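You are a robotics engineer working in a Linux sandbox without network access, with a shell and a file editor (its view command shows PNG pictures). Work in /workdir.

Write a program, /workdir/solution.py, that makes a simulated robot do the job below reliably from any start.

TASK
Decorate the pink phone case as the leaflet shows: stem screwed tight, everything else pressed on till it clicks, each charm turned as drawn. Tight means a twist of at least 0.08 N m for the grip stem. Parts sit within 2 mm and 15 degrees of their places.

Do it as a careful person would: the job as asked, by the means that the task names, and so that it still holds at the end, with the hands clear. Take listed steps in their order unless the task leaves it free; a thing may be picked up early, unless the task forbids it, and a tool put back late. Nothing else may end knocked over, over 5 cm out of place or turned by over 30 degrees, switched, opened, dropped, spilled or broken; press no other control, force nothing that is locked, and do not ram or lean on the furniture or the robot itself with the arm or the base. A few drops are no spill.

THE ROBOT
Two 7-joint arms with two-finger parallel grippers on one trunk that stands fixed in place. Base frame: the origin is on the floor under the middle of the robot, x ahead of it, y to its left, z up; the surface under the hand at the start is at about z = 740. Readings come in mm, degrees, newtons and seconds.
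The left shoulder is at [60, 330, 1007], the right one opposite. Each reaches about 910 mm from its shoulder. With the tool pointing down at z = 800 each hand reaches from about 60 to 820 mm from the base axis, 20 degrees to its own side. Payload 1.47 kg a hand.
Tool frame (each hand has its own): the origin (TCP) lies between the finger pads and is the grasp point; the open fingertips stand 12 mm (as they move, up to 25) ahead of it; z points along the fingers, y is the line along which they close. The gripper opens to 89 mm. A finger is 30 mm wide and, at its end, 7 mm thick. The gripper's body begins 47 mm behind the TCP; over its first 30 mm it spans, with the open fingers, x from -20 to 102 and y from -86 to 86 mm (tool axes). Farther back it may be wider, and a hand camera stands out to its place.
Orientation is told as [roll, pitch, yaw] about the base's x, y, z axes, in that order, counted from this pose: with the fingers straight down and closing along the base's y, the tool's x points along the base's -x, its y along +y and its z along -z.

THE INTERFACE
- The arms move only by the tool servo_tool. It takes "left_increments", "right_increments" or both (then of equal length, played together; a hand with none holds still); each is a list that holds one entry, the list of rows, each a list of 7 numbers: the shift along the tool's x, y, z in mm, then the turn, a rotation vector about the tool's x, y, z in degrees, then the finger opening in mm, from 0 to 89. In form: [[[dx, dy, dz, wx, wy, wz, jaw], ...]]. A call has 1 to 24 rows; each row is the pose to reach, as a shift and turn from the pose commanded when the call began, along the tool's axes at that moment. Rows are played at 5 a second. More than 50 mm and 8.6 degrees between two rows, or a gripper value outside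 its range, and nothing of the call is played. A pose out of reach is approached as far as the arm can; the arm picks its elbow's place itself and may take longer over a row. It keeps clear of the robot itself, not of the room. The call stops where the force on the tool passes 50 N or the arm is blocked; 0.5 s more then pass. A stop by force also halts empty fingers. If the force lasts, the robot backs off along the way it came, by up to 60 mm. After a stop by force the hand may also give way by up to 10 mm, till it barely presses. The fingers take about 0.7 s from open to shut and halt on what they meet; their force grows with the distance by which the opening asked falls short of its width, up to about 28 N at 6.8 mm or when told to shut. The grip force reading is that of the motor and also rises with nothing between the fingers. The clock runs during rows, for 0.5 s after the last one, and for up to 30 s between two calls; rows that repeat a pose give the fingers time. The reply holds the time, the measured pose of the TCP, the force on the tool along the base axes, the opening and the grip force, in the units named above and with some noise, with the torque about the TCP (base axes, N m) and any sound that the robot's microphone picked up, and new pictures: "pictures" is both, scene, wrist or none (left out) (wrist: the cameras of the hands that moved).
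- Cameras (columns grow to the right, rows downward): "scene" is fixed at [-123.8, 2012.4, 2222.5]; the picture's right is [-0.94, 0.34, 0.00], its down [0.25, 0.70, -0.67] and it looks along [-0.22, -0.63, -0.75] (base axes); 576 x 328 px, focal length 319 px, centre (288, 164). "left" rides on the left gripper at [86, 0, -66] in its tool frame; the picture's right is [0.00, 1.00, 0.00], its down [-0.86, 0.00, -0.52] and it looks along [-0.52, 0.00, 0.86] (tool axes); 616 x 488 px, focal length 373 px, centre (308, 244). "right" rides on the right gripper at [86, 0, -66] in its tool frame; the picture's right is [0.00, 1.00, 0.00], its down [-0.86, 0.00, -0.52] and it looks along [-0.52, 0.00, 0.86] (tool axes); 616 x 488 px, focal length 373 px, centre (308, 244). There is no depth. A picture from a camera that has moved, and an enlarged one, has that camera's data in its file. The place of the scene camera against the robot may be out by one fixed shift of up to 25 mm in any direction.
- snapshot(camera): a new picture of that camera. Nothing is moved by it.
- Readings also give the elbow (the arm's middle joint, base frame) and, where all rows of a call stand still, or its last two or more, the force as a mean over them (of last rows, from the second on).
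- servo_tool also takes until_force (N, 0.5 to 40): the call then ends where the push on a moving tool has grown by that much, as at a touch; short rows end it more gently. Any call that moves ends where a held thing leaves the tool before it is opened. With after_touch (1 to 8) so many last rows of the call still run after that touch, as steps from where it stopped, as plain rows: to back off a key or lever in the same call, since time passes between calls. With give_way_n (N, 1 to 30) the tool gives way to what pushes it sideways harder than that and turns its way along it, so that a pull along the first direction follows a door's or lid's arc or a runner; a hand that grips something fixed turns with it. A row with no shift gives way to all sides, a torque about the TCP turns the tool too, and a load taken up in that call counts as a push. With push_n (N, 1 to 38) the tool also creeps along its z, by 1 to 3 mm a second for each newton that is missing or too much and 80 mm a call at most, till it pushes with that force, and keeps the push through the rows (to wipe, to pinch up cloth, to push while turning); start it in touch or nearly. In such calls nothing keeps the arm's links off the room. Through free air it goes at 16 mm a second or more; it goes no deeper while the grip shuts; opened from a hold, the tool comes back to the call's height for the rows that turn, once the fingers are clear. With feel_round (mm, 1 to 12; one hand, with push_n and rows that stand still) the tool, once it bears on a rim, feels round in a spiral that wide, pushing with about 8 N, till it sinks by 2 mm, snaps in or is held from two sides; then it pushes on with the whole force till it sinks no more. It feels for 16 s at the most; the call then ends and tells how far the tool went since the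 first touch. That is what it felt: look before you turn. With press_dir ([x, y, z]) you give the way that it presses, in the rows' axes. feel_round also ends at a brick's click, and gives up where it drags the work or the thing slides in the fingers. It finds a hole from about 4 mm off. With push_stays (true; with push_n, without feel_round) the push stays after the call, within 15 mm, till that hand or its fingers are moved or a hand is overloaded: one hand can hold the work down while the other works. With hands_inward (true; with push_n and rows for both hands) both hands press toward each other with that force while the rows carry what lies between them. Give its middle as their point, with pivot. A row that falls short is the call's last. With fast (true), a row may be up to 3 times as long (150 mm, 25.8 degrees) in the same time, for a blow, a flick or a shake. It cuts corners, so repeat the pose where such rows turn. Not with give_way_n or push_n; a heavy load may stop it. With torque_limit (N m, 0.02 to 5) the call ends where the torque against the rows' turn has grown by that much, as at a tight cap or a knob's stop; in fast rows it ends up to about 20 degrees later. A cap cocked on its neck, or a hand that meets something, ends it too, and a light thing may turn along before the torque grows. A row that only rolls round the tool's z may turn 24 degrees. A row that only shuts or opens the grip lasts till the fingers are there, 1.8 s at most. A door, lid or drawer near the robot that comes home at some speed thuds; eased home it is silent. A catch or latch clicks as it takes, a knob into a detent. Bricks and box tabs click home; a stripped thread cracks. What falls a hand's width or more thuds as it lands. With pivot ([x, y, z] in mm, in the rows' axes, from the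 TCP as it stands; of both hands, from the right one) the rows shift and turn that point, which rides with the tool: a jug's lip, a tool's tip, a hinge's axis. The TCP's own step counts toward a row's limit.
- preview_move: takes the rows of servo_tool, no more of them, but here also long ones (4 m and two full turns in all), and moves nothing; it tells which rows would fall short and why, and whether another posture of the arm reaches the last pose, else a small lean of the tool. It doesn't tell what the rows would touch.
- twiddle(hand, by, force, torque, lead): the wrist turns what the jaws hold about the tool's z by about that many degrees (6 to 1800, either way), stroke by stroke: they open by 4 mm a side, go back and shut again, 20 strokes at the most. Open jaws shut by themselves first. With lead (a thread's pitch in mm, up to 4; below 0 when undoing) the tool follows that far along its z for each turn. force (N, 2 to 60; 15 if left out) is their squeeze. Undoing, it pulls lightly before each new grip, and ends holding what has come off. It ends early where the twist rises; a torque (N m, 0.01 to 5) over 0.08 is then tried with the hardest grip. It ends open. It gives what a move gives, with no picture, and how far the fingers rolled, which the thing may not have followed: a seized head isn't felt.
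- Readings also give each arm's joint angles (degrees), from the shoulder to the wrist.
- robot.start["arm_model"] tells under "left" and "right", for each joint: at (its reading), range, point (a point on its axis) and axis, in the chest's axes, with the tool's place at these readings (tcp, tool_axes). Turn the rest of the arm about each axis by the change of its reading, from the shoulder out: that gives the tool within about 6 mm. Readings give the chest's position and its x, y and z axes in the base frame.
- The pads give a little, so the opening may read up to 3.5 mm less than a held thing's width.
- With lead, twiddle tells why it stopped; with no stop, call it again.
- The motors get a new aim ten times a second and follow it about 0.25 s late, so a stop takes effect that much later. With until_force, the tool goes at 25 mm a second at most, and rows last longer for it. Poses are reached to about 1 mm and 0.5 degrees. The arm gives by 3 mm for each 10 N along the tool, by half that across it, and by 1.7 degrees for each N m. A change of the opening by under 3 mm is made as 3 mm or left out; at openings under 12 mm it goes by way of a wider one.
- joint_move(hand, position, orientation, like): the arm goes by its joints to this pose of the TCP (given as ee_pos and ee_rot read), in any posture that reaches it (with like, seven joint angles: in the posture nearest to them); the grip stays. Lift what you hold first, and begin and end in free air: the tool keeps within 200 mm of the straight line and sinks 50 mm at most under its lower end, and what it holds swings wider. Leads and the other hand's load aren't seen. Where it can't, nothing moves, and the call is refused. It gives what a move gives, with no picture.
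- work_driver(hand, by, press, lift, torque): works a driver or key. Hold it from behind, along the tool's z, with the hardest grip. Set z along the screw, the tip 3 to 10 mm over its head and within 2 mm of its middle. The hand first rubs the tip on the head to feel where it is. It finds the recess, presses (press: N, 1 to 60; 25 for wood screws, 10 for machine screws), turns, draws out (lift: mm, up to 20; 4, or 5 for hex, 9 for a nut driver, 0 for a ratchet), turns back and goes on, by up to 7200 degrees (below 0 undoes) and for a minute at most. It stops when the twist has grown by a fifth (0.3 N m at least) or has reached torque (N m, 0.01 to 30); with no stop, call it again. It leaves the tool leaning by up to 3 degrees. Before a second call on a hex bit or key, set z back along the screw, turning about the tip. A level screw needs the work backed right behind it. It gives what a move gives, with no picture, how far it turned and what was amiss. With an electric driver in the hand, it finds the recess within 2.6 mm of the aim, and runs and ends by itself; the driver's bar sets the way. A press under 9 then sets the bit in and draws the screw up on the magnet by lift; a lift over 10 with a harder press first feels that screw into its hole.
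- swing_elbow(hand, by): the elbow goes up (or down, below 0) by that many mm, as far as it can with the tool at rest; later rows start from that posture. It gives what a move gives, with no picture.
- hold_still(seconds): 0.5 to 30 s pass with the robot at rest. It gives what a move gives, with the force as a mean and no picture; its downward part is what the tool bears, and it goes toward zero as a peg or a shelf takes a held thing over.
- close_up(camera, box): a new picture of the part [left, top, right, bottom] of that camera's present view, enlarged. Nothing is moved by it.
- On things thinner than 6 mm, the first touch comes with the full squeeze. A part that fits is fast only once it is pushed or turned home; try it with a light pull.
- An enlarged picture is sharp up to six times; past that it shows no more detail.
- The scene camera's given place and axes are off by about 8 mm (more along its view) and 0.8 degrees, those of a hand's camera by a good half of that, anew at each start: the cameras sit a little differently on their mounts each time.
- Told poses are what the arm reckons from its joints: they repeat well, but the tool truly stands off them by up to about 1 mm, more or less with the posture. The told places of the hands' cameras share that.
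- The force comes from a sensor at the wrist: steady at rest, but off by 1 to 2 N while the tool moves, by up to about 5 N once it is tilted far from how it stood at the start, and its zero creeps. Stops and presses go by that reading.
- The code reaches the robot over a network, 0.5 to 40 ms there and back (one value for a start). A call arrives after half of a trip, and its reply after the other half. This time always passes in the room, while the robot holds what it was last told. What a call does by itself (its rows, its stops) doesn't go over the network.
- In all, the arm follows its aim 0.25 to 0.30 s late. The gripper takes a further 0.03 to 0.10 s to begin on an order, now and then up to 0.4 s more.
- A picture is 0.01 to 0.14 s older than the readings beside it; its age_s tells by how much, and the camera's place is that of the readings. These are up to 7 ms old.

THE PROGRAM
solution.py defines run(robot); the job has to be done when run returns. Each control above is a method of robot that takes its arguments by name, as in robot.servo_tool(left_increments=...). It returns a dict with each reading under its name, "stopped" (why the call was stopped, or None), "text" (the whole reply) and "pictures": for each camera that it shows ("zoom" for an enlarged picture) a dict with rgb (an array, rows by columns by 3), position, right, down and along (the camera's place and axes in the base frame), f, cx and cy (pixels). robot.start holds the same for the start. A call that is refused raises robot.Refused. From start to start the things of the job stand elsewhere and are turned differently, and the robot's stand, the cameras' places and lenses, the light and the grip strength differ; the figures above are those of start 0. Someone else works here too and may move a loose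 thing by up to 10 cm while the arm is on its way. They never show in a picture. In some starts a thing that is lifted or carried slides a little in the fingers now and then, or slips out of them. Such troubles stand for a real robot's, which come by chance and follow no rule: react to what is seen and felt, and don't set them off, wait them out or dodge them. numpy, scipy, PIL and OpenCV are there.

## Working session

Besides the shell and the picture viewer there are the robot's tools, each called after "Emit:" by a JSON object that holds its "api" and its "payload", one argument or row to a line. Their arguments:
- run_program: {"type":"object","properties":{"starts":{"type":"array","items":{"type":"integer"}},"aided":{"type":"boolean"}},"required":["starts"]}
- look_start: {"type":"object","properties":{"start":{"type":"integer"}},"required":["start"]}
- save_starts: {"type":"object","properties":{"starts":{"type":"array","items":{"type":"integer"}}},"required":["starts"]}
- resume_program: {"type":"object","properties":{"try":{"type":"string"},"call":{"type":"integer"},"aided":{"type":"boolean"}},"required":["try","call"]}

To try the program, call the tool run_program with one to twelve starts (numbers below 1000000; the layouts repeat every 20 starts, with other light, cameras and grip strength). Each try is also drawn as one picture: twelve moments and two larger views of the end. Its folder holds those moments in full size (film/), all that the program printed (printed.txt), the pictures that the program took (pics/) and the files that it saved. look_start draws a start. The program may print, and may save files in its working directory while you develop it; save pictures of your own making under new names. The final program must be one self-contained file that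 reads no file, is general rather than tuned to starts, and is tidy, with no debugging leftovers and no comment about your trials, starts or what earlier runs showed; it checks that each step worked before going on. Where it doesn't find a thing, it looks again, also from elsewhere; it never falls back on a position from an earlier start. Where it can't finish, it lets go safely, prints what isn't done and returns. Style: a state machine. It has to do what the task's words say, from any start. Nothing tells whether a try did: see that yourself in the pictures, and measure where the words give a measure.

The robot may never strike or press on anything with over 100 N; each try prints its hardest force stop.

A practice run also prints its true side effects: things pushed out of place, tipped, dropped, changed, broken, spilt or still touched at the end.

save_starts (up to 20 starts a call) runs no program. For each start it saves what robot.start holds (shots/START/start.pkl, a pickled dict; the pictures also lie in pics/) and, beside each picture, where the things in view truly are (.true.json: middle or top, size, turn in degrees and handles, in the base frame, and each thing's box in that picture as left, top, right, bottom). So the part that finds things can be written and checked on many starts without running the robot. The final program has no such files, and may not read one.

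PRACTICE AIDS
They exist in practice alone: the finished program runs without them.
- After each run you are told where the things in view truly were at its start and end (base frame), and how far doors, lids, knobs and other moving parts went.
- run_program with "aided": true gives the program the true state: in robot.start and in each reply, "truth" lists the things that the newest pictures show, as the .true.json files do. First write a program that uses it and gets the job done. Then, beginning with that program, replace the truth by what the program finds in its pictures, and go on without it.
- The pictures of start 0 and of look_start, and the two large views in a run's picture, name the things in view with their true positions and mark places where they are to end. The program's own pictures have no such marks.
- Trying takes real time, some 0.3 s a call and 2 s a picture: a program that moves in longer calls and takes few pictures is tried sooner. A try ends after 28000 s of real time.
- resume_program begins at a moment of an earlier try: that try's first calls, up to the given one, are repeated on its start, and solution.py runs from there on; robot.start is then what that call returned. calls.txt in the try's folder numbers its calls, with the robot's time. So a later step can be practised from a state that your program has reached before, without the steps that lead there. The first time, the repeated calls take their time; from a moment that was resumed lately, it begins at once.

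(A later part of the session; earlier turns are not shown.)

```bash
cd /workdir; cat src/70_plan.py
```

```text
# ---------------------------------------------------------------- choosing grips and ways

PICK_MARGIN = 4.0
RELEASE_MARGIN = 2.5
PITCHES = (0, -5, 5, -10, 10, -16, 16, -23, 23, -30, 30)
DEPTHS = (1.5, 0.8, 0.0, -0.8)
SHIFTS = (0, -4, 4, -7, 7, -10, 10)
PICK_STANCES = ((0, 0), (20, 0), (35, 0), (50, 0), (-15, 0), (-28, 0), (0, 10), (0, -10), (0, 20), (0, -20))
PUT_STANCES = ((-28, 0), (20, 0), (35, 0), (50, 0), (0, 25), (0, -25), (0, 45), (0, -45))


@functools.lru_cache(maxsize=256)
def hand_points(narrow, wide):
    """Points round the hand, in tool axes, while its opening goes from narrow to wide."""
    tip, half = fingertip(narrow), wide / 2
    profile = [(narrow / 2, tip), (half + 2, tip), (half + 7, tip), (half + 9.5, tip - 3.5), (half + 12, tip - 7),
               (half + 14, tip - 11), (half + 20, tip - 20), (half + 32, tip - 38)]
    body = [(x, 58 + 0.4 * wide, -39) for x in (-28, 40, 110)] + [(-28, 0, -39), (122, 30, -45), (-68, 50, -90),
                                                                   (-60, 60, -200), (60, 60, -200)]
    half_hand = np.array([(x, y, z) for x in np.linspace(-15, 15, 7) for y, z in profile] + body)
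    return np.vstack([half_hand, half_hand * [1, -1, 1]])


class Room:
    """Tells how far points stay from a set of blocks; height counts double, as it is known better."""

    def __init__(self, blocks):
        double = np.array([1.0] * 12 + [2.0, 2.0])
        self.normals = np.vstack([block.normals * double[:, None] for block in blocks]).T
        self.levels = np.concatenate([block.levels * double for block in blocks])

    def __call__(self, points):
        return (points @ self.normals - self.levels).reshape(len(points), -1, 14).max(2).min()


class Grip:
    """A way to hold a part: the tool's pose in the part's frame, the width between the pads, how much less that
    may turn out to be, the opening with which the fingers come, and their lean and roll for putting it down."""

    def __init__(self, tool, width, give, opening, stance=(0, 0), on_peg=False):
        self.tool, self.width, self.give, self.opening, self.stance, self.on_peg = tool, width, give, opening, stance, on_peg
        self.picking = tool(hand_points(width, opening))
        self.placing = tool(hand_points(width, width + 2 * RELEASE_MARGIN))


def pinch(points):
    """Pads that close along y on these points: the point between them, their distance, and how far their contacts are askew."""
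    across = points[:, 1]
    near, far = points[across < across.min() + 0.4], points[across > across.max() - 0.4]
    middle = (near.mean(0) + far.mean(0)) / 2
    askew = np.maximum(0, np.maximum(near.min(0) - far.max(0), far.min(0) - near.max(0)))
    return np.array([middle[0], (across.min() + across.max()) / 2, middle[2]]), np.ptp(across), math.hypot(askew[0], askew[2])


def head_grips(part, pitches=PITCHES, depths=DEPTHS):
    """The ways to hold a part's head that are fit for seating it, as (cost, grip), the surest first."""
    choices = sorted((2.5 * (part.name == "heart") * k + 0.12 * abs(pitch) + 0.02 * shift ** 2 + 1.2 * (1.5 - depth),
                      closing + flip - 90, pitch, shift, depth)
                     for k, (closing, play) in enumerate(part.grips) for flip in ((0, 180) if part.symmetry % 2 else (0,))
                     for pitch in ((0,) if part.name == "stem" else pitches) for shift in SHIFTS if abs(shift) <= play
                     for depth in depths if part.waist + depth > 3)
    for cost, yaw, pitch, shift, depth in choices:
        middle, width, _ = pinch(part.shape.pieces[0] @ spin(yaw))
        R = tool_axes(yaw, pitch)
        tool = Pose(R, spin(yaw) @ middle - R @ [shift, 0, fingertip(width) - depth])
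        yield cost, Grip(tool, width, 2.0, width + 2 * PICK_MARGIN, (pitch, 0))


def awkwardness(part, ups):
    """For each of these upward directions in the part's frame: how hard it is to take once it has toppled to rest."""
    arms, rests = part.shape.bulk.mean(0) - part.shape.corners, ups
    for _ in range(120):
        lowest = arms[(rests @ arms.T).argmax(1)]
        rests = unit(rests - 0.02 * unit(lowest - rests * (lowest * rests).sum(1, keepdims=True)))
    tilts, falls = np.degrees(np.arccos(np.clip([rests[:, 2], (rests * ups).sum(1)], -1, 1)))
    return np.interp(tilts, [0, 37, 43, 60, 160, 175], [0, 2, 8, 15, 15, 5]) + 0.09 * falls


def loose_grips(part, pose):
    """The ways to take a part however it lies, as (cost, grip). Firm ones that can put it down more handily come first."""
    choices = []
    for yaw in heading(pose.R[:, 2 if 10 < pose.tilt < 170 else 0]) + np.arange(0, 360, 10):
        for pick in PICK_STANCES:
            R, puts = pose.R.T @ tool_axes(yaw, *pick), (pick, *PUT_STANCES)
            outcomes = awkwardness(part, unit([R @ tool_axes(0, *put)[2] + 0.2 * pose.R[2] for put in puts]))
            points, oblique = part.shape.points @ R, abs(R[2, 1]) * math.hypot(*R[:2, 1])
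            for tip in np.arange(points[:, 2].min() + 5, points[:, 2].max(), 1.25 + part.span / 30):
                covered = points[points[:, 2] < tip - 1]
                middle, width, askew = pinch(covered)
                wedge = width - np.ptp(points[points[:, 2] < tip - 3, 1])
                cornered = max(0, width - min(np.ptp(covered @ spin(angle)[1]) for angle in (-15, 15)))
                cost = 10 * askew / width + 14 * oblique + 4 * wedge + 1.5 * cornered + 0.05 * math.hypot(*pick)
                choices += [(cost + outcome + 0.01 * math.hypot(*put) + 0.015 * shift ** 2 + 15 * (abs(shift) > 12), R, width,
                             (middle[0] - shift, middle[1], tip - fingertip(width)), put)
                            for put, outcome in zip(puts, outcomes) for shift in (*SHIFTS, -12, 12, -16, 16)
                            if wedge < 1 and (put is pick or outcome < outcomes[0] - 1)]
    for cost, R, width, place, put in sorted(choices, key=lambda choice: choice[0]):
        yield cost, Grip(Pose(R, R @ place), width, 0.4 * width, width + 2 * PICK_MARGIN, put)


def stub_grips(part):
    """The ways to hold a part from below as (cost, grip): by its peg, or by its rim, crosswise to its head's grip."""
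    width, level = part.stub
    closings = range(0, 360 // part.symmetry, 15) if part.symmetry and not level else (90,)
    for shift in (0, -4, 4, -8, 8, -11, 11):
        for closing in closings:
            R = spin(closing - 90)
            tool = Pose(R, R @ [-shift, 0, level - 0.3 - fingertip(width)])
            yield 0.012 * shift ** 2, Grip(tool, width, 2.5, width + 6, on_peg=not level)


class Plan:
    """A hand, its grip, the part's poses where it is taken and where it is brought, and the state that follows there."""

    def __init__(self, hand, grip, source, target, then):
        self.hand, self.grip, self.source, self.target, self.then = hand, grip, source, target, then
        self.retries = 0


def sites(hand, room, grip, points, poses):
    """The poses of a part at which the hand can hold it, each as (cost, winding of the last joint, pose)."""
    found = []
    for pose in poses:
        tool, clearance = pose @ grip.tool, room(pose(points))
        if clearance > 1.0 and hand.reaches(tool) and hand.reaches(tool.raised(45)):
            length, winding, _ = hand.posture(tool)
            strain = 0.004 * max(0, length - 450) + 0.02 * max(0, abs(winding - 180) - 125)
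            found.append((0.4 * max(0, 5 - clearance) ** 2 + strain, winding, pose))
    return found


def plan_move(room, hands, grips, sources, targets, then, limit, attempt=1):
    """The best plan that takes a part from one of the sources to one of targets(hand, grip), or None.
    Each further attempt favours coming from another side."""
    best, variety = None, min(attempt // 3, 3)
    for cost, grip in grips:
        if cost > limit:
            break
        for hand in hands:
            picks = sites(hand, room, grip, grip.picking, sources)
            puts = sites(hand, room, grip, grip.placing, targets(hand, grip)) if picks else []
            for pick_cost, wound, pick in picks:
                habit = variety * abs(wrap(wound - 67 * attempt)) / 180
                for put_cost, unwound, put in puts:
                    total = cost + pick_cost + put_cost + habit + 0.003 * abs(wound - unwound)
                    if total < limit:
                        limit, best = total, Plan(hand, grip, pick, put, then)
    return best


def route(hand, room, goal, load):
    """The lowest way up, across and down to the goal that keeps the hand and its load clear, or None.
    A load is carried gently."""
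    here = hand.command
    points = np.vstack([hand_points(min(hand.gap, hand.jaw, 40), max(hand.gap, hand.jaw)), *load])
    for lift in (0, 10, 20, 35, 50, 70, 100, 140, 190, 250, 320):
        level = min(here.p[2], goal.p[2]) + lift
        corners = [here, *(pose.raised(max(level - pose.p[2], 0)) for pose in (here, goal)), goal]
        across = hand.path(corners[1], corners[2], 8)
        if all(room(pose(points)) > 20 for pose in across):
            legs = [hand.path(a, b, 12 if load else step) for a, b, step in zip(corners, corners[1:], (20, 36, 20))
                    if np.linalg.norm(a.p - b.p) > 1 or b is corners[2]]
            return [pose for leg in legs for pose in leg + leg[-1:]]
    return None
```

```bash
cd /workdir; sed -n 1,290p src/80_job.py
```

```text
# ---------------------------------------------------------------- the job

HOVER = 30.0
HANDOVER_HEIGHT = 150.0
TRIES_PER_PART = 24
RETRIES_PER_HOLD = 2
STEM_PITCH = 1.25
STEM_TORQUE = 0.14


class Job:
    """The state machine. Each state is a method that returns the next one; Trouble leads to recover."""

    def __init__(self, robot):
        self.robot, self.sounds, latest = robot, set(), dict(robot.start)
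        self.hands = [Hand(robot, side, latest, self.sounds) for side in ("left", "right")]
        self.parts = leaflet_parts()
        self.bench = self.hand = self.part = self.plan = None
        self.tries, self.firm, self.doubted = 0, False, set()

    def run(self):
        state = self.survey
        while state:
            try:
                state = state()
            except (Trouble, self.robot.Refused) as trouble:
                print(f"{self.part.name if self.part else 'case'}: {trouble}")
                state = self.recover

    @property
    def home(self):
        """Whether the part at hand has clicked or been found firm."""
        return self.firm or "snap" in self.sounds

    # ---- moving about

    def other(self, hand):
        return self.hands[hand is self.hands[0]]

    def room(self):
        return Room(self.bench.blocks(without=self.part if any(hand.held for hand in self.hands) else None))

    def can_stand(self, hand, room, pose):
        return hand.reaches(pose) and room(pose(hand_points(40, WIDE_OPEN))) > 25

    def travel(self, hand, goal):
        """Brings the hand to the goal, clear of all things on the table."""
        hand.parked = False
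        hand.raise_elbow()
        way = route(hand, self.room(), goal, [hand.held(self.part.shape.corners)] if hand.held else [])
        stopped = hand.follow(way) if way else "there is no free way"
        if stopped:
            raise Trouble(stopped)
        hand.settle(goal, 1.5)
        if np.linalg.norm(hand.pose.p - goal.p) > 6:
            raise Trouble("the hand fell short of its goal")

    def park(self, hand):
        if not hand.parked:
            place = np.array([340, hand.sign * 400, TABLE_HEIGHT + 280])
            pose = Pose(tool_axes(heading(place - hand.shoulder) + np.clip(hand.winding(hand.pose), 100, 260)), place)
            hand.jaw = WIDE_OPEN
            try:
                self.travel(hand, pose)
            finally:
                if hand.pose.p[2] > TABLE_HEIGHT + 220:
                    hand.straighten(pose)
            hand.parked = True

    def go(self, hand, goal):
        """Makes this hand the one at work and brings it to the goal, after the other has made way."""
        self.park(self.other(hand))
        self.hand = hand
        self.travel(hand, goal)

    # ---- getting to know the bench

    def survey(self):
        pictures = []
        for x, y, z, lean in ((340, 190, 360, 0), (430, 130, 380, -12), (250, 130, 380, 6), (380, 330, 400, -6)):
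            for hand in self.hands:
                hand.straighten(Pose(tool_axes(0, lean), [x, hand.sign * y, TABLE_HEIGHT + z]))
                pictures.append((hand, hand.look()))
            case = next(filter(None, (spot_case(view) for _, view in pictures)), None)
            if case and len(pictures) >= 4:
                break
        else:
            raise Trouble("it is nowhere to be seen")
        self.bench = Bench(case, self.parts)
        for hand, view in pictures:
            view.gains = np.float32(white_balance(view, case))
        self.bench.see_leaflets([view for _, view in pictures])
        for hand in self.hands:
            self.calibrate(hand)
        for hand, view in pictures:
            view.camera, view.gains = view.tool @ hand.mount, np.float32(hand.gains)
        self.bench.see_all([view for _, view in pictures])
        return self.choose

    def calibrate(self, hand):
        """Finds how the hand's camera sits on its mount, from the case's holes seen from several sides."""
        case, sightings, error = self.bench.case, [], None
        for yaw, lean, offset, distance in ((20, 0, (0, -40), 230), (20, 15, (0, 50), 200), (90, 0, (0, 0), 180),
                                            (90, -12, (-30, 0), 230), (160, 0, (0, 0), 220), (160, 15, (-50, 0), 200)):
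            pose = hand.viewpoint(case.p + (*offset, 0), tool_axes(hand.sign * yaw, lean), distance)
            poses = (pose.shifted(back * unit((hand.shoulder - pose.p) * [1, 1, 0])) for back in range(0, 120, 10))
            pose = next((pose for pose in poses if self.can_stand(hand, self.room(), pose)), None)
            if pose:
                self.go(hand, pose)
                view = hand.look()
                holes = spot_holes(view, spot_case(view) or case, 13)
                if len(holes) >= 4:
                    sightings.append((view, holes))
                    hand.mount, case, error = calibrate(sightings, case)
        if len(sightings) < 4 or error > 0.5:
            raise Trouble(f"the {hand.side} camera could not be calibrated")
        hand.case = self.bench.case = case
        hand.gains = np.median([white_balance(view, case) for view, _ in sightings], axis=0)

    def see_case(self, hand, aim):
        """Brings the case's pose up to date from its free holes; those near the aim count most."""
        view, case = hand.look(), hand.case
        holes = spot_holes(view, case, 5, [name for name in HOLES if name not in (part.name for part in self.bench.seated)])
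        if holes:
            places = np.array([case(place) for place, _ in holes])
            shifts = view.on_level([pixel for _, pixel in holes], case.p[2]) - places
            spreads = 0.1 + np.linalg.norm(places - aim, axis=1, keepdims=True) / 150

            def residuals(x):
                return np.r_[((np.cross(UP, places - aim) * math.radians(x[2]) + (x[0], x[1], 0) - shifts) / spreads).ravel(), x[2] / 0.4]

            x = least_squares(residuals, np.zeros(3), loss="soft_l1").x
            hand.case = Pose(spin(x[2]) @ case.R, aim + (x[0], x[1], 0) + spin(x[2]) @ (case.p - aim))
        self.bench.case = hand.case

    # ---- finding a part

    def choose(self):
        if "pop" in self.sounds:
            self.doubt_neighbours()
        self.part = next((part for part in self.parts if part not in self.bench.seated), None)
        self.tries, self.firm = 0, False
        self.sounds.clear()
        return self.find if self.part else self.finish

    def doubt_neighbours(self):
        """Something has come loose: puts the pressed-on parts near the last one back on the list."""
        bench = self.bench
        for part in bench.seated[1:]:
            if np.linalg.norm(part.seat - self.part.seat) < 55 and part not in self.doubted:
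                self.doubted.add(part)
                bench.seated.remove(part)
                bench.place(part, bench.seat(part))

    def find(self):
        part, bench = self.part, self.bench
        self.tries += 1
        if self.tries > TRIES_PER_PART:
            return self.finish
        for attempt in range(4):
            if attempt:
                self.search(attempt)
            for spot in bench.spots[part][:attempt + 1]:
                pose = self.inspect(spot)
                if pose:
                    bench.place(part, pose)
                    return self.decide
                bench.misses[part].append(spot)
        self.tries += TRIES_PER_PART // 4
        raise Trouble("it is nowhere to be seen")

    def search(self, attempt):
        """Takes new pictures of the table, first round the part's last place, then all over."""
        bench, part = self.bench, self.part
        bench.poses.pop(part, None)
        last = [(spot + (x, y, 0), 0) for spot in bench.spots[part][:1] for x, y in ((-60, -70), (30, 70))]
        grid = [(bench.case.p + (x, y, 0), 0 if attempt == 2 else 70) for y in (280, 0, -280) for x in (-130, 110)]
        views = []
        for point, yaw in last if attempt == 1 and last else grid:
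            hand = min(self.hands, key=lambda hand: np.linalg.norm(hand.shoulder - point) - 120 * (hand is self.hand))
            yaw = heading(point - hand.shoulder) + hand.sign * (35 + yaw)
            poses = (hand.viewpoint(point, tool_axes(yaw, lean), 370, -8) for lean in (15, 5, -5, -15, -25))
            pose = next((pose for pose in poses if self.can_stand(hand, self.room(), pose)), None)
            if pose:
                hand.jaw = WIDE_OPEN
                self.go(hand, pose)
                views.append(bench.mask(hand.look()))
        bench.spots[part] = bench.likely_spots(views, part)

    def sight(self, hand, part, point, margin):
        """A close picture of a part that is expected at this point."""
        return Sight(self.bench.mask(hand.look_at(point, part.shape.radius + margin), point), part, point)

    def viewpoints(self, spot, avoid):
        """A hand and two poses from which its camera sees the spot from left and right, at a yaw not yet used."""
        room, choices = self.room(), []
        for hand in self.hands:
            favoured = (hand.winding(hand.pose) + 110 * self.bench.missed(self.part, spot)) % 360
            for winding in range(30, 331, 20):
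                yaw = heading(spot - hand.shoulder) + winding
                if any(abs(wrap(yaw - used)) < 55 for used in avoid):
                    continue
                for lean, distance in ((6, 175), (-6, 175), (-18, 175), (-30, 175), (-18, 240), (-30, 240)):
                    poses = [hand.viewpoint(spot, tool_axes(yaw, lean), distance, -12, right) for right in (-20, 20)]
                    if all(self.can_stand(hand, room, pose) for pose in poses):
                        cost = np.linalg.norm(hand.shoulder - spot) + distance - 4 * lean + 0.5 * abs(winding - favoured)
                        choices.append((cost, hand, yaw, sorted(poses, key=lambda pose: np.linalg.norm(pose.p - hand.pose.p))))
                        break
        return min(choices, key=lambda choice: choice[0])[1:] if choices else (None, None, [])

    def inspect(self, spot):
        """The part's pose, if close pictures show it at this spot."""
        part, sights, yaws, fit = self.part, [], [], None
        for _ in range(2):
            hand, yaw, poses = self.viewpoints(spot, yaws)
            yaws.append(yaw)
            for pose in poses:
                hand.jaw = WIDE_OPEN
                self.go(hand, pose)
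                sight = self.sight(hand, part, spot, 14)
                if len(sight.blob) < 30 * sight.scale ** 2 and not sights:
                    return None
                if not sights:
                    spot = sight.view.on_level(sight.blob.mean(0), spot[2])
                sights.append(sight)
            fit = locate(part, sights)
            if not poses or not fit or fit.outline < 0.45 or (fit.good and fit.pose.tilt < 50):
                break
        return fit.pose if fit and fit.good else None

    # ---- deciding how to take it

    def decide(self):
        part, bench = self.part, self.bench
        pose = bench.poses[part]
        if bench.near_seat(part, pose, 4.5, 2.5) and bench.twist(part, pose) < 11:
            if self.home:
                return self.accept
            if part in self.doubted:
                return self.tamp
        pose = bench.at_rest(part, pose)
        plan = functools.partial(plan_move, Room(bench.blocks(without=part)), self.hands, attempt=self.tries)
        self.plan = (pose.tilt < 65 and plan(head_grips(part), part.twins(pose, 5), self.seats, self.gauge, 14)
                     or pose.tilt > 140 and plan(stub_grips(part), part.twins(pose, 5), self.offers, self.hand_over, 14)
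                     or plan(loose_grips(part, pose), [pose], self.rests, self.set_down, 55))
        if not self.plan:
            raise Trouble("there is no way to take it")
        in_place = self.plan.then == self.gauge and bench.near_seat(part, pose, 4.5, part.reach + 2)
        return self.reseat if in_place and (self.home or self.tries % 4) else self.pick

    def seats(self, hand, grip):
        """The poses in which the part sits as drawn."""
        return self.part.twins(self.bench.seat(self.part))

    def rests(self, hand, grip):
        """Poses in which the part, so held, may be put down on the table."""
        turns = [tool_axes(yaw, *grip.stance) @ grip.tool.R.T for yaw in range(0, 360, 30)]
        return [Pose(R, spot + (3 - (self.part.shape.corners @ R[2]).min()) * UP)
                for spot in self.bench.free_spots(self.part)[:2] for R in turns]

    def offers(self, hand, grip):
        """Poses in which this hand holds the part's head out to the other."""
        bench = self.bench
        station = [max(bench.case.p[0] - 130, 410), bench.case.p[1] / 2, bench.table + HANDOVER_HEIGHT]
        return [Pose(swing(UP, [0, -hand.sign, 0]) @ spin(roll), station) for roll in range(0, 360, 30)]

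    # ---- taking and carrying it

    def approach(self):
        hand, grip = self.plan.hand, self.plan.grip
        tool = self.plan.source @ grip.tool
        hand.jaw = grip.opening
        self.go(hand, tool.shifted(-HOVER * tool.R[:, 2]))
        fit = self.see_source(self.plan, np.eye(3))
        if fit.outline < 0.5 or fit.amiss > 0.35:
            raise Trouble("it is no longer where it was")
        self.grasp(self.plan, fit.pose.p)

    def see_source(self, plan, axes):
        """A last look at the part that is to be taken. Its place along the last of the axes is taken as known."""
        sight = self.sight(plan.hand, self.part, plan.source(self.part.shape.middle), 8)
        return Fit(self.part, [sight], plan.source, (plan.source, axes, (0.5, 0.5, 3, 3, 3, 0.05)))

    def grasp(self, plan, place):
        """Goes in and closes on the part at this place."""
        hand, grip, source = plan.hand, plan.grip, Pose(plan.source.R, place)
        tool = source @ grip.tool
        along = tool.R[:, 2]
```

```bash
cd /workdir; sed -n 291,600p src/80_job.py
```

```text
        near = tool.shifted(-4 * grip.on_peg * along)
        if hand.move(near, 6, until_force=6):
            raise Trouble("the fingers met something on the way")
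        hand.settle(near)
        if grip.on_peg and hand.touch(tool.shifted(2.5 * along)):
            source = source.shifted(along * (along @ (hand.pose.p - tool.p)))
        hand.set_jaw(0)
        if not -grip.give < hand.gap - grip.width < 1.5 + grip.give / 4:
            raise Trouble("the fingers did not close on it as planned")
        hand.held = hand.pose.inverse @ source

    def pick(self):
        self.approach()
        return self.carry

    def carry(self):
        hand, plan = self.hand, self.plan
        self.bench.poses.pop(self.part, None)
        stopped = hand.move(hand.command.raised(12), 4, until_force=6)
        if stopped:
            raise Trouble(stopped)
        self.firm = False
        self.sounds.discard("snap")
        hover = 12 if plan.then == self.set_down else HOVER + self.part.shape.radius / 2
        self.go(hand, (plan.target @ plan.grip.tool).raised(hover))
        return plan.then

    def hand_over(self):
        """The other hand takes the part by its head, which leaves it upright in the fingers."""
        giver, taker = self.hand, self.other(self.hand)
        grips, sources = list(head_grips(self.part, (0,), DEPTHS[1:])), self.part.twins(giver.pose @ giver.held, 180)
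        plan = (plan_move(self.room(), [taker], grips, sources, self.seats, self.gauge, 14)
                or plan_move(self.room(), [taker], grips, sources, self.rests, self.set_down, 14))
        if not plan:
            raise Trouble("the other hand cannot take it")
        tool = plan.source @ plan.grip.tool
        taker.jaw, leaving = plan.grip.opening, taker
        try:
            self.travel(taker, tool.shifted(-3 * HOVER * tool.R[:, 2]))
            taker.move(tool.shifted(-HOVER * tool.R[:, 2]), 15)
            fit = self.see_source(plan, plan.source.R)
            self.grasp(plan, fit.pose.p if fit.outline > 0.5 else plan.source.p)
            self.hand, self.plan, leaving = taker, plan, giver
        finally:
            leaving.let_go(6)
            leaving.withdraw(80, 0)
        self.park(giver)
        return self.carry

    def put_aside(self):
        hand, grip = self.hand, self.plan.grip
        places = sites(hand, self.room(), grip, grip.placing, self.rests(hand, grip))
        if not places:
            raise Trouble("there is no place to put it down")
        self.plan = Plan(hand, grip, None, min(places, key=lambda place: place[0])[2], self.set_down)
        return self.carry

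    def set_down(self):
        hand = self.hand
        self.lower(self.plan.target @ hand.held.inverse)
        self.bench.spots[self.part] = [(hand.pose @ hand.held)(self.part.shape.middle)]
        hand.let_go(RELEASE_MARGIN)
        hand.withdraw()
        return self.find

    # ---- fitting it

    def aim(self):
        """The part's seat, turned as planned, and as the hand last saw the case."""
        seat = Pose(self.hand.case.R, self.hand.case(self.part.seat))
        if not self.part.symmetry:
            return Pose(self.plan.target.R, seat.p)
        return max(self.part.twins(seat), key=lambda twin: twin.R[:, 0] @ self.plan.target.R[:, 0])

    def see_stem(self):
        hand, stem = self.hand, self.parts[0]
        seat = Pose(hand.case.R, hand.case(stem.seat))
        sight = self.sight(hand, stem, seat(stem.shape.middle), 6)
        fit = Fit(stem, [sight], seat, (seat, np.eye(3), (0.1, 0.1, 1, 3, 3, 0.05)))
        if fit.outline > 0.4:
            hand.case = hand.case.shifted((fit.pose.p - seat.p) * [1, 1, 0])

    def see_hold(self):
        """Finds how the part sits in the fingers; it can slide along them, and turn about their closing line."""
        part, hand = self.part, self.hand
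        expected = hand.pose @ hand.held
        sight = self.sight(hand, part, expected(part.shape.middle), 8)
        axes = spin(heading(hand.pose.R[:, 1]) - 90)
        prior = expected, axes, (1.5, 5, 2, 5, 1, 0.05)
        fit = max((Fit(part, [sight], expected.shifted(shift * axes[:, 0]), prior) for shift in (0, -2.5, 2.5, -5, 5)),
                  key=lambda fit: fit.score)
        if fit.outline < 0.4:
            raise Trouble("it is not in the fingers as it should be")
        pitch = turn_of(fit.pose.R @ expected.R.T) @ axes[:, 1]
        hand.held = hand.pose.inverse @ Pose(turn(pitch * (abs(pitch) > 6) * axes[:, 1]) @ expected.R, fit.pose.p)

    def line_up(self):
        """Looks at the seat and at the part in the fingers. Returns the tool's pose that would join them."""
        hand = self.hand
        if self.part.name == "disc":
            self.see_stem()
        else:
            self.see_case(hand, self.aim().p)
        self.see_hold()
        tool = self.aim() @ hand.held.inverse
        if self.room()(tool.raised(2)(hand_points(hand.gap, hand.gap + 3))) < 0:
            self.plan.retries = RETRIES_PER_HOLD
            raise Trouble("it has slid too far in the fingers")
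        return tool

    def lower(self, tool):
        """Lowers the held part toward this pose of the tool till it touches."""
        hand = self.hand
        stopped = hand.move(tool.raised(7), 8, until_force=6)
        if not stopped:
            hand.settle(tool.raised(7))
            hand.touch(tool.raised(-8))
        if not hand.holding:
            raise Trouble("it slipped out of the fingers")

    def height(self):
        """How far the held part is above its seat."""
        return (self.hand.pose @ self.hand.held).p[2] - self.aim().p[2]

    def gauge(self):
        """Touches down beside the seat, which tells how low the part hangs in the fingers."""
        hand, part = self.hand, self.part
        beside = 5.5 * math.copysign(1, part.seat[0]) * hand.case.R[:, 0] + part.reach * UP
        self.lower(self.line_up().shifted(beside))
        hand.held = hand.pose.inverse @ (hand.pose @ hand.held).raised(part.reach - self.height())
        hand.move(hand.command.raised(10), 5)
        hand.move((self.aim() @ hand.held.inverse).raised(HOVER))
        return self.insert

    def insert(self):
        self.lower(self.line_up())
        return self.screw if self.part.name == "stem" else self.press_home

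    def reseat(self):
        """Takes hold of a part that already sits in its seat, and turns it as drawn."""
        self.approach()
        hand = self.hand
        hand.move(Pose(self.aim().R, (hand.pose @ hand.held).p) @ hand.held.inverse, 2, until_force=8)
        return self.screw if self.part.name == "stem" else self.release if self.home else self.press_home

    def press_home(self):
        hand, entered = self.hand, self.part.reach - 1.6
        hand.press(6)
        if self.height() > entered:
            hand.push(10, feel_round=3)
        if self.height() > entered and not self.home:
            raise Trouble("it does not go into its seat")
        for force in (17, 25):
            if not self.home:
                hand.press(force)
        return self.release

    def screw(self):
        hand = self.hand
        axis = hand.held.p
        for _ in range(2):
            hand.push(5, range(8, 97, 8), pivot=axis.tolist(), torque_limit=STEM_TORQUE)
        centre = hand.pose(axis)
        self.bench.spots[self.part] = [centre + self.part.shape.middle]
        hand.let_go(PICK_MARGIN)
        hand.settle(Pose(hand.command.R, [*centre[:2], hand.pose.p[2]]))
        for _ in range(4):
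            reply = hand.note(self.robot.twiddle(hand=hand.side, by=360, force=20, torque=STEM_TORQUE, lead=STEM_PITCH))
            hand.relax()
            if "torque asked for" in reply["text"]:
                self.firm = True
                return self.release
        raise Trouble("it does not get tight")

    def release(self):
        self.hand.let_go(RELEASE_MARGIN)
        self.hand.withdraw()
        return self.check

    def check(self):
        part, hand, bench = self.part, self.hand, self.bench
        hand.set_jaw(WIDE_OPEN)
        self.see_case(hand, bench.seat(part).p)
        seat = bench.seat(part)
        bench.place(part, seat)
        sight = self.sight(hand, part, seat(part.shape.middle), 10)
        prior = seat, np.eye(3), (1, 1, 10, 3, 3, 0.05)
        fit = max((Fit(part, [sight], seat.shifted((x, y, 0)), prior) for x, y in [(0, 0), *polygon(2.5, 4)]), key=lambda fit: fit.score)
        if fit.outline < 0.5 or not bench.near_seat(part, fit.pose, 4, 1) or bench.twist(part, fit.pose) > 10:
            raise Trouble("it does not look as drawn")
        return self.accept if self.home else self.tamp

    def tamp(self):
        """Presses the part home with the shut fingertips."""
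        part, bench = self.part, self.bench
        top, room = bench.seat(part).p + part.height * UP, Room(bench.blocks(without=part))
        choices = []
        for hand in self.hands:
            for lean in (0, -8, 8, -16, 16):
                for R in (tool_axes(yaw, lean) for yaw in range(0, 360, 15)):
                    pose = Pose(R, top - fingertip(0) * R[:, 2])
                    if hand.reaches(pose.raised(HOVER)):
                        detour = 2 * (hand is not self.hand) + 0.01 * angle_between(R[:, 0], hand.pose.R[:, 0])
                        choices.append((0.3 * abs(lean) + detour - min(room(pose(hand_points(0, 0))), 6), hand, pose))
        _, hand, pose = min(choices, key=lambda choice: choice[0])
        hand.jaw = 0
        self.go(hand, pose.raised(HOVER))
        hand.move(pose.raised(6), 8, until_force=6)
        hand.settle(pose.raised(6))
        hand.touch(pose.raised(-4))
        hand.press(32)
        hand.withdraw()
        self.firm = part in self.doubted
        if not self.home:
            raise Trouble("it would not click home")
        return self.check

    def accept(self):
        self.bench.seated.append(self.part)
        return self.choose

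    # ---- endings

    def recover(self):
        """Frees the hand. With the part still in the fingers, tries again or puts it aside; else looks afresh."""
        self.tries += 1
        hand = self.hand
        if self.tries > TRIES_PER_PART + 4:
            return self.finish
        if hand and not hand.parked:
            hand.relax()
            if hand.holding and not hand.withdraw(4, 20):
                self.plan.retries += 1
                return self.put_aside if self.plan.retries > RETRIES_PER_HOLD else self.carry
            if hand.held:
                self.bench.spots[self.part] = [np.array([*hand.pose.p[:2], self.bench.table + 15])]
            hand.let_go(RELEASE_MARGIN)
            hand.withdraw()
        return self.find if self.part else self.survey

    def finish(self):
        for hand in self.hands if self.bench else ():
            try:
                if hand.holding:
                    hand.move(hand.command.raised(-250), 8, until_force=3)
                    hand.let_go(RELEASE_MARGIN)
                    hand.withdraw()
                self.park(hand)
            except (Trouble, self.robot.Refused) as trouble:
                print(f"parking: {trouble}")
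        left = [part.name for part in self.parts if not self.bench or part not in self.bench.seated]
        print("Not done: " + ", ".join(left) if left else "The case is decorated.")
        return None


def run(robot):
    Job(robot).run()
```

```bash
cd /workdir; cp -r src bak/src_045; cat dev/trace.py; cat dev/sum.py; cat dev/foot.py; cat tmp/opt2.py; cat tmp/srch2.py; cat tmp/vp.py; ./build.sh dev/trace.py
```

```text
# ---- dev tracing
import pickle,time,traceback,builtins
np.set_printoptions(suppress=True,linewidth=200,precision=2)
_LOG=open('trace.txt','w'); _J=[None]; _T={}; _N=[0]; _DATA=[]
def L(*a): builtins.print('%6.1f'%(_J[0].hands[0].latest['t'] if _J[0] else 0),*a,file=_LOG,flush=True)
def print(*a): L('PRINT',*a); builtins.print(*a)
def _tn(n): return {'stem':'grip stem','guard':'camera guard','disc':'grip disc'}.get(n,n+' charm')
_note=Hand.note
def note(self,r):
    _note(self,r); _N[0]+=1
    t=r.get('truth')
    if t:
        if isinstance(t,dict): t=t['things']
        _T.update({x['name']:x for x in t})
    if not r.get('pictures'):
        tx=r['text']; h=[l.strip().replace('the force on the tool changed by as much as was asked; the commanded pose now lies on the row\'s line, as far along as the tool got','UF')[:200] for l in tx.split('\n') if not l.startswith(('left_','right_','chest','t:','left joints','right joints','truth'))]
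        L('   #%d'%_N[0],self.side[0],self.pose.p,'w%.0f'%self.winding(self.pose),'E%.0f'%(unit(np.cross(UP,self.pose([0,0,-WRIST])-self.shoulder))@(self.read('elbow')-self.shoulder)),'F',self.force,'gap',self.gap,*h)
    return r
Hand.note=note
_fit=Fit.__init__; _FITS=[]
def fit_init(self,part,sights,*a,**k): _fit(self,part,sights,*a,**k); self.sights=sights; self.part=part; _FITS.append(self)
Fit.__init__=fit_init
def _show(tag):
    if not _FITS: return
    F=max((f for f in _FITS if f.sights[-1] is _FITS[-1].sights[-1]),key=lambda f:f.score); _FITS.clear(); part=F.part; t=_T.get(_tn(part.name))
    e=''
    if t: e='err %s T%d'%(min((P(part.shape.middle)-t['centre'] for P in part.twins(F.pose,360)),key=np.linalg.norm).round(1),t['tilt'])
    L(' fit',tag,F.pose.p,'tilt %.1f yaw %.1f score %.0f out %.2f amiss %.2f'%(F.pose.tilt,heading(F.pose.R[:,0]),F.score,F.outline,F.amiss),e)
    ims=[]
    for s,k in zip(F.sights,F.slack):
        im=np.clip(s.view.rgb*1.4,0,255).astype(np.uint8); P=F.pose.shifted(k)
        pts,ac,ln,outer=part.shape.visible(P.inverse(s.view.camera.p))
        for u,o in zip(s.view.project(P(pts)),outer): cv2.circle(im,tuple(int(x*16) for x in u),30,(0,255,0) if o else (255,0,255),-1,16,4)
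        cv2.putText(im,'%d %s %s'%(_N[0],part.name,tag),(5,30),0,0.9,(255,255,255),2); ims.append(im)
    cv2.imwrite('f%03d_%s_%s.jpg'%(_N[0],part.name,tag),np.hstack(ims)[...,::-1])
def _wrap(name,state):
    f=getattr(Job,name)
    def g(self,*a,**k):
        _J[0]=self; t0=time.process_time()
        if state: L('==',name,self.part.name if self.part else '')
        if name=='see_hold': h0=self.hand.held
        if name in('see_case','see_stem'): c0=self.hand.case
        try: r=f(self,*a,**k)
        except Trouble: raise
        except Exception: L(traceback.format_exc()); raise
        finally:
            if name in('inspect','see_hold','see_stem','check','see_source') or state: _show(name)
        if name=='see_hold': L(' held',self.hand.held.p,'moved',self.hand.held.p-h0.p,'turn',turn_of(self.hand.held.R@h0.R.T))
        if name in('see_case','see_stem'): L(' case',self.hand.case.p,'moved',self.hand.case(self.part.seat)-c0(self.part.seat),'yaw %.2f'%heading(self.hand.case.R[:,0]))
        if name=='calibrate': L(' mount',a[0].mount.p-CAMERA_MOUNT.p,'case',a[0].case.p)
        if name=='decide' and self.plan: p=self.plan; L(' plan',p.hand.side,'('+p.then.__name__[:4]+',%.0f,%.0f,%.0f)'%(heading(p.grip.tool.R[:,1]),angle_between(p.grip.tool.R[:,2],-UP),(p.grip.tool.inverse(self.part.shape.middle))[0]),'w %.1f'%p.grip.width,'pick',np.array(p.hand.posture(p.source@p.grip.tool)).round(),'put',np.array(p.hand.posture(p.target@p.grip.tool)).round(),'cpu %.1f'%(time.process_time()-t0))
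        if name=='check' and _tn(self.part.name) in _T: L(' TRUTH',_T[_tn(self.part.name)],'seat',self.bench.seat(self.part).p)
        return r
    g.__name__=name; setattr(Job,name,g)
for _n in 'survey find decide pick carry gauge insert screw release check recover finish tamp set_down nudge hand_over put_aside reseat'.split():
    if hasattr(Job,_n): _wrap(_n,True)
for _n in 'inspect see_hold see_case see_stem calibrate see_source'.split():
    if hasattr(Job,_n): _wrap(_n,False)

def _hw(name):
    f=getattr(Hand,name)
    def g(self,*a,**k):
        r=f(self,*a,**k); J=_J[0]
        if self.held and J.plan and J.plan.then==J.gauge: L(' >',name,a[0] if name!='touch' else '',((self.pose@self.held).p-J.aim().p).round(1),J.sounds or '')
        return r
    setattr(Hand,name,g)
for _n in('touch','press','push'): _hw(_n)
import sys,glob,re
for f in sorted(glob.glob(f'/workdir/runs/{sys.argv[1]}*/trace.txt')):
    print('#####',f.split('/')[-2]); line=''
    for l in open(f):
        l=re.sub(r' +',' ',l.strip()).replace('[ ','[').replace(' ]',']'); t,_,b=l.partition(' ')
        if b.startswith('== '):
            w=b.split()
            if w[1]=='find': print(line); line=f'{t} {w[2]}:'
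            elif w[1] not in('decide','pick','carry','gauge','insert','release','check','survey','screw'): line+=' '+w[1].upper()
        elif b.startswith('fit inspect'): line+=' T'+re.search(r'tilt (\d+)',b)[1]
        elif b.startswith('plan'): line+=' '+b[5]+b[b.index('('):b.index(')')+1].replace(' ','')
        elif b.startswith('>') and len(sys.argv)>2: line+=' '+b[2:].replace('touch ','t').replace('press ','p').replace("{'snap'}",'S')
        elif b.startswith('PRINT'): line+=' !!'+b[6:].split(': ',1)[-1][:110]
        elif b.startswith('fit check') and len(sys.argv)>2: line+=' chk'+re.search(r'out (\S+)',b)[1]
        elif b.startswith('TRUTH'):
            d=eval(b[6:b.index('}')+1]); line+=' =>z%d y%d T%d'%(d['centre'][2],d['yaw'],d['tilt'])
        elif 'pop' in b or 'thud' in b or 'leant' in b or 'Traceback' in b: line+=' **'+re.search('pop|thud|leant|Traceback',b)[0]
    print(line)

# ---- dev: drop some parts at the leaflet's foot
_carry=Job.carry; _dropped=set()
def carry(self):
    hand=self.hand
    if self.part in _dropped or self.plan.then!=self.gauge or self.part.name not in FOOT: return _carry(self)
    _dropped.add(self.part); self.bench.poses.pop(self.part,None); rng=np.random.default_rng(len(_dropped)+int(hand.pose.p[0]))
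    hand.move(hand.command.raised(12),4)
    Lf=sorted((l for l in self.bench.leaflets if l.distance(self.bench.case.p+(260,0,-25))<0),key=lambda l:l.levels[6]); Lf=Lf[len(Lf)//2]; n=-Lf.normals[6]
    y=self.bench.case.p[1]+hand.sign*rng.uniform(20,110); x=(-Lf.levels[6]+6-self.part.span-4-n[1]*y)/n[0]; p=np.array([x,y,self.bench.table+20])
    for lean,w in ((30,180),(38,180),(46,180)):
        R=tool_axes(heading(p-hand.shoulder)+w,lean); P=Pose(R,p-R@hand.held.p)
        if hand.reaches(P): break
    self.go(hand,P.shifted(-60*R[:,2]-20*n)); hand.move(P,6,until_force=4); hand.let_go(6); hand.move(P.shifted(-60*R[:,2]),10); hand.set_jaw(0)
    self.bench.spots[self.part]=[p]
    raise Trouble('DROPPED at foot')
Job.carry=carry
FOOT=('stem','round','square','hexagon','disc')
exec(open('/workdir/dev/lib.py').read())
class Rb:
    start=pickle.load(open('/workdir/shots/0/start.pkl','rb')); Refused=ValueError
ims=[]
for s,t,c in ((85,(653,167,751),(488,70)),(99,(823,-18,751),(638,70))):
    d='runs/044_start%d/pics/'%s; fs=sorted(glob.glob(d+'*[tf].png')); G={k:gains_of([f for f in fs if k in f][4]) for k in('left','right')}; n=0
    ld=lambda f: load(f,G['right' if 'right' in f else 'left'])
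    J=Job(Rb); B=J.bench=Bench(Pose(spin(-90),[*c,769]),J.parts); B.see_all([ld(f) for f in fs if 0<int(os.path.basename(f)[:3])<10]); part=J.part=J.parts[0]
    print([round(float(l.distance(np.array(t,float))),1) for l in B.leaflets])
    h,yaw,poses=J.viewpoints(np.array(t,float)-[8,0,0],[]); print('viewpoints',h and h.side,yaw,[p.p for p in poses])
    W=[B.mask(ld(f)) for f in fs if 'scene' not in f and int(os.path.basename(f)[:3])>56]
    print([p.round() for p in B.likely_spots(W[:2],part)]); print([p.round() for p in B.likely_spots(W[2:8],part)])
    for f in sorted(glob.glob(d+'*zoom.png')):
        v=ld(f); p=v.on_level(v.size/2,752)
        if np.linalg.norm(p-t)<40 and n<4:
            n+=1; S=Sight(B.mask(v,p),part,p); e=cv2.cvtColor(np.uint8(127+127*S.evidence),cv2.COLOR_GRAY2RGB); e[S.blob[:,1],S.blob[:,0],0]=0; ims+=[v.rgb,e]; print(f)
save(mont(ims,4,340))
exec(open('/workdir/tmp/srch2.py').read().split('ims=[]')[0])
d='runs/044_start99/pics/'; fs=sorted(glob.glob(d+'*[tf].png')); G={k:gains_of([f for f in fs if k in f][4]) for k in('left','right')}
ld=lambda f: load(f,G['right' if 'right' in f else 'left'])
J=Job(Rb); B=J.bench=Bench(Pose(spin(-90),[638,70,769]),J.parts); B.see_all([ld(f) for f in fs if 0<int(os.path.basename(f)[:3])<10]); part=J.part=J.parts[0]
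for x in (780,800,820,835,870):
    print(x,''.join((lambda h:h.side[0] if h else '.')(J.viewpoints(np.array([x,y,752.]),[])[0]) for y in range(-400,500,30)))
1763 solution.py
```

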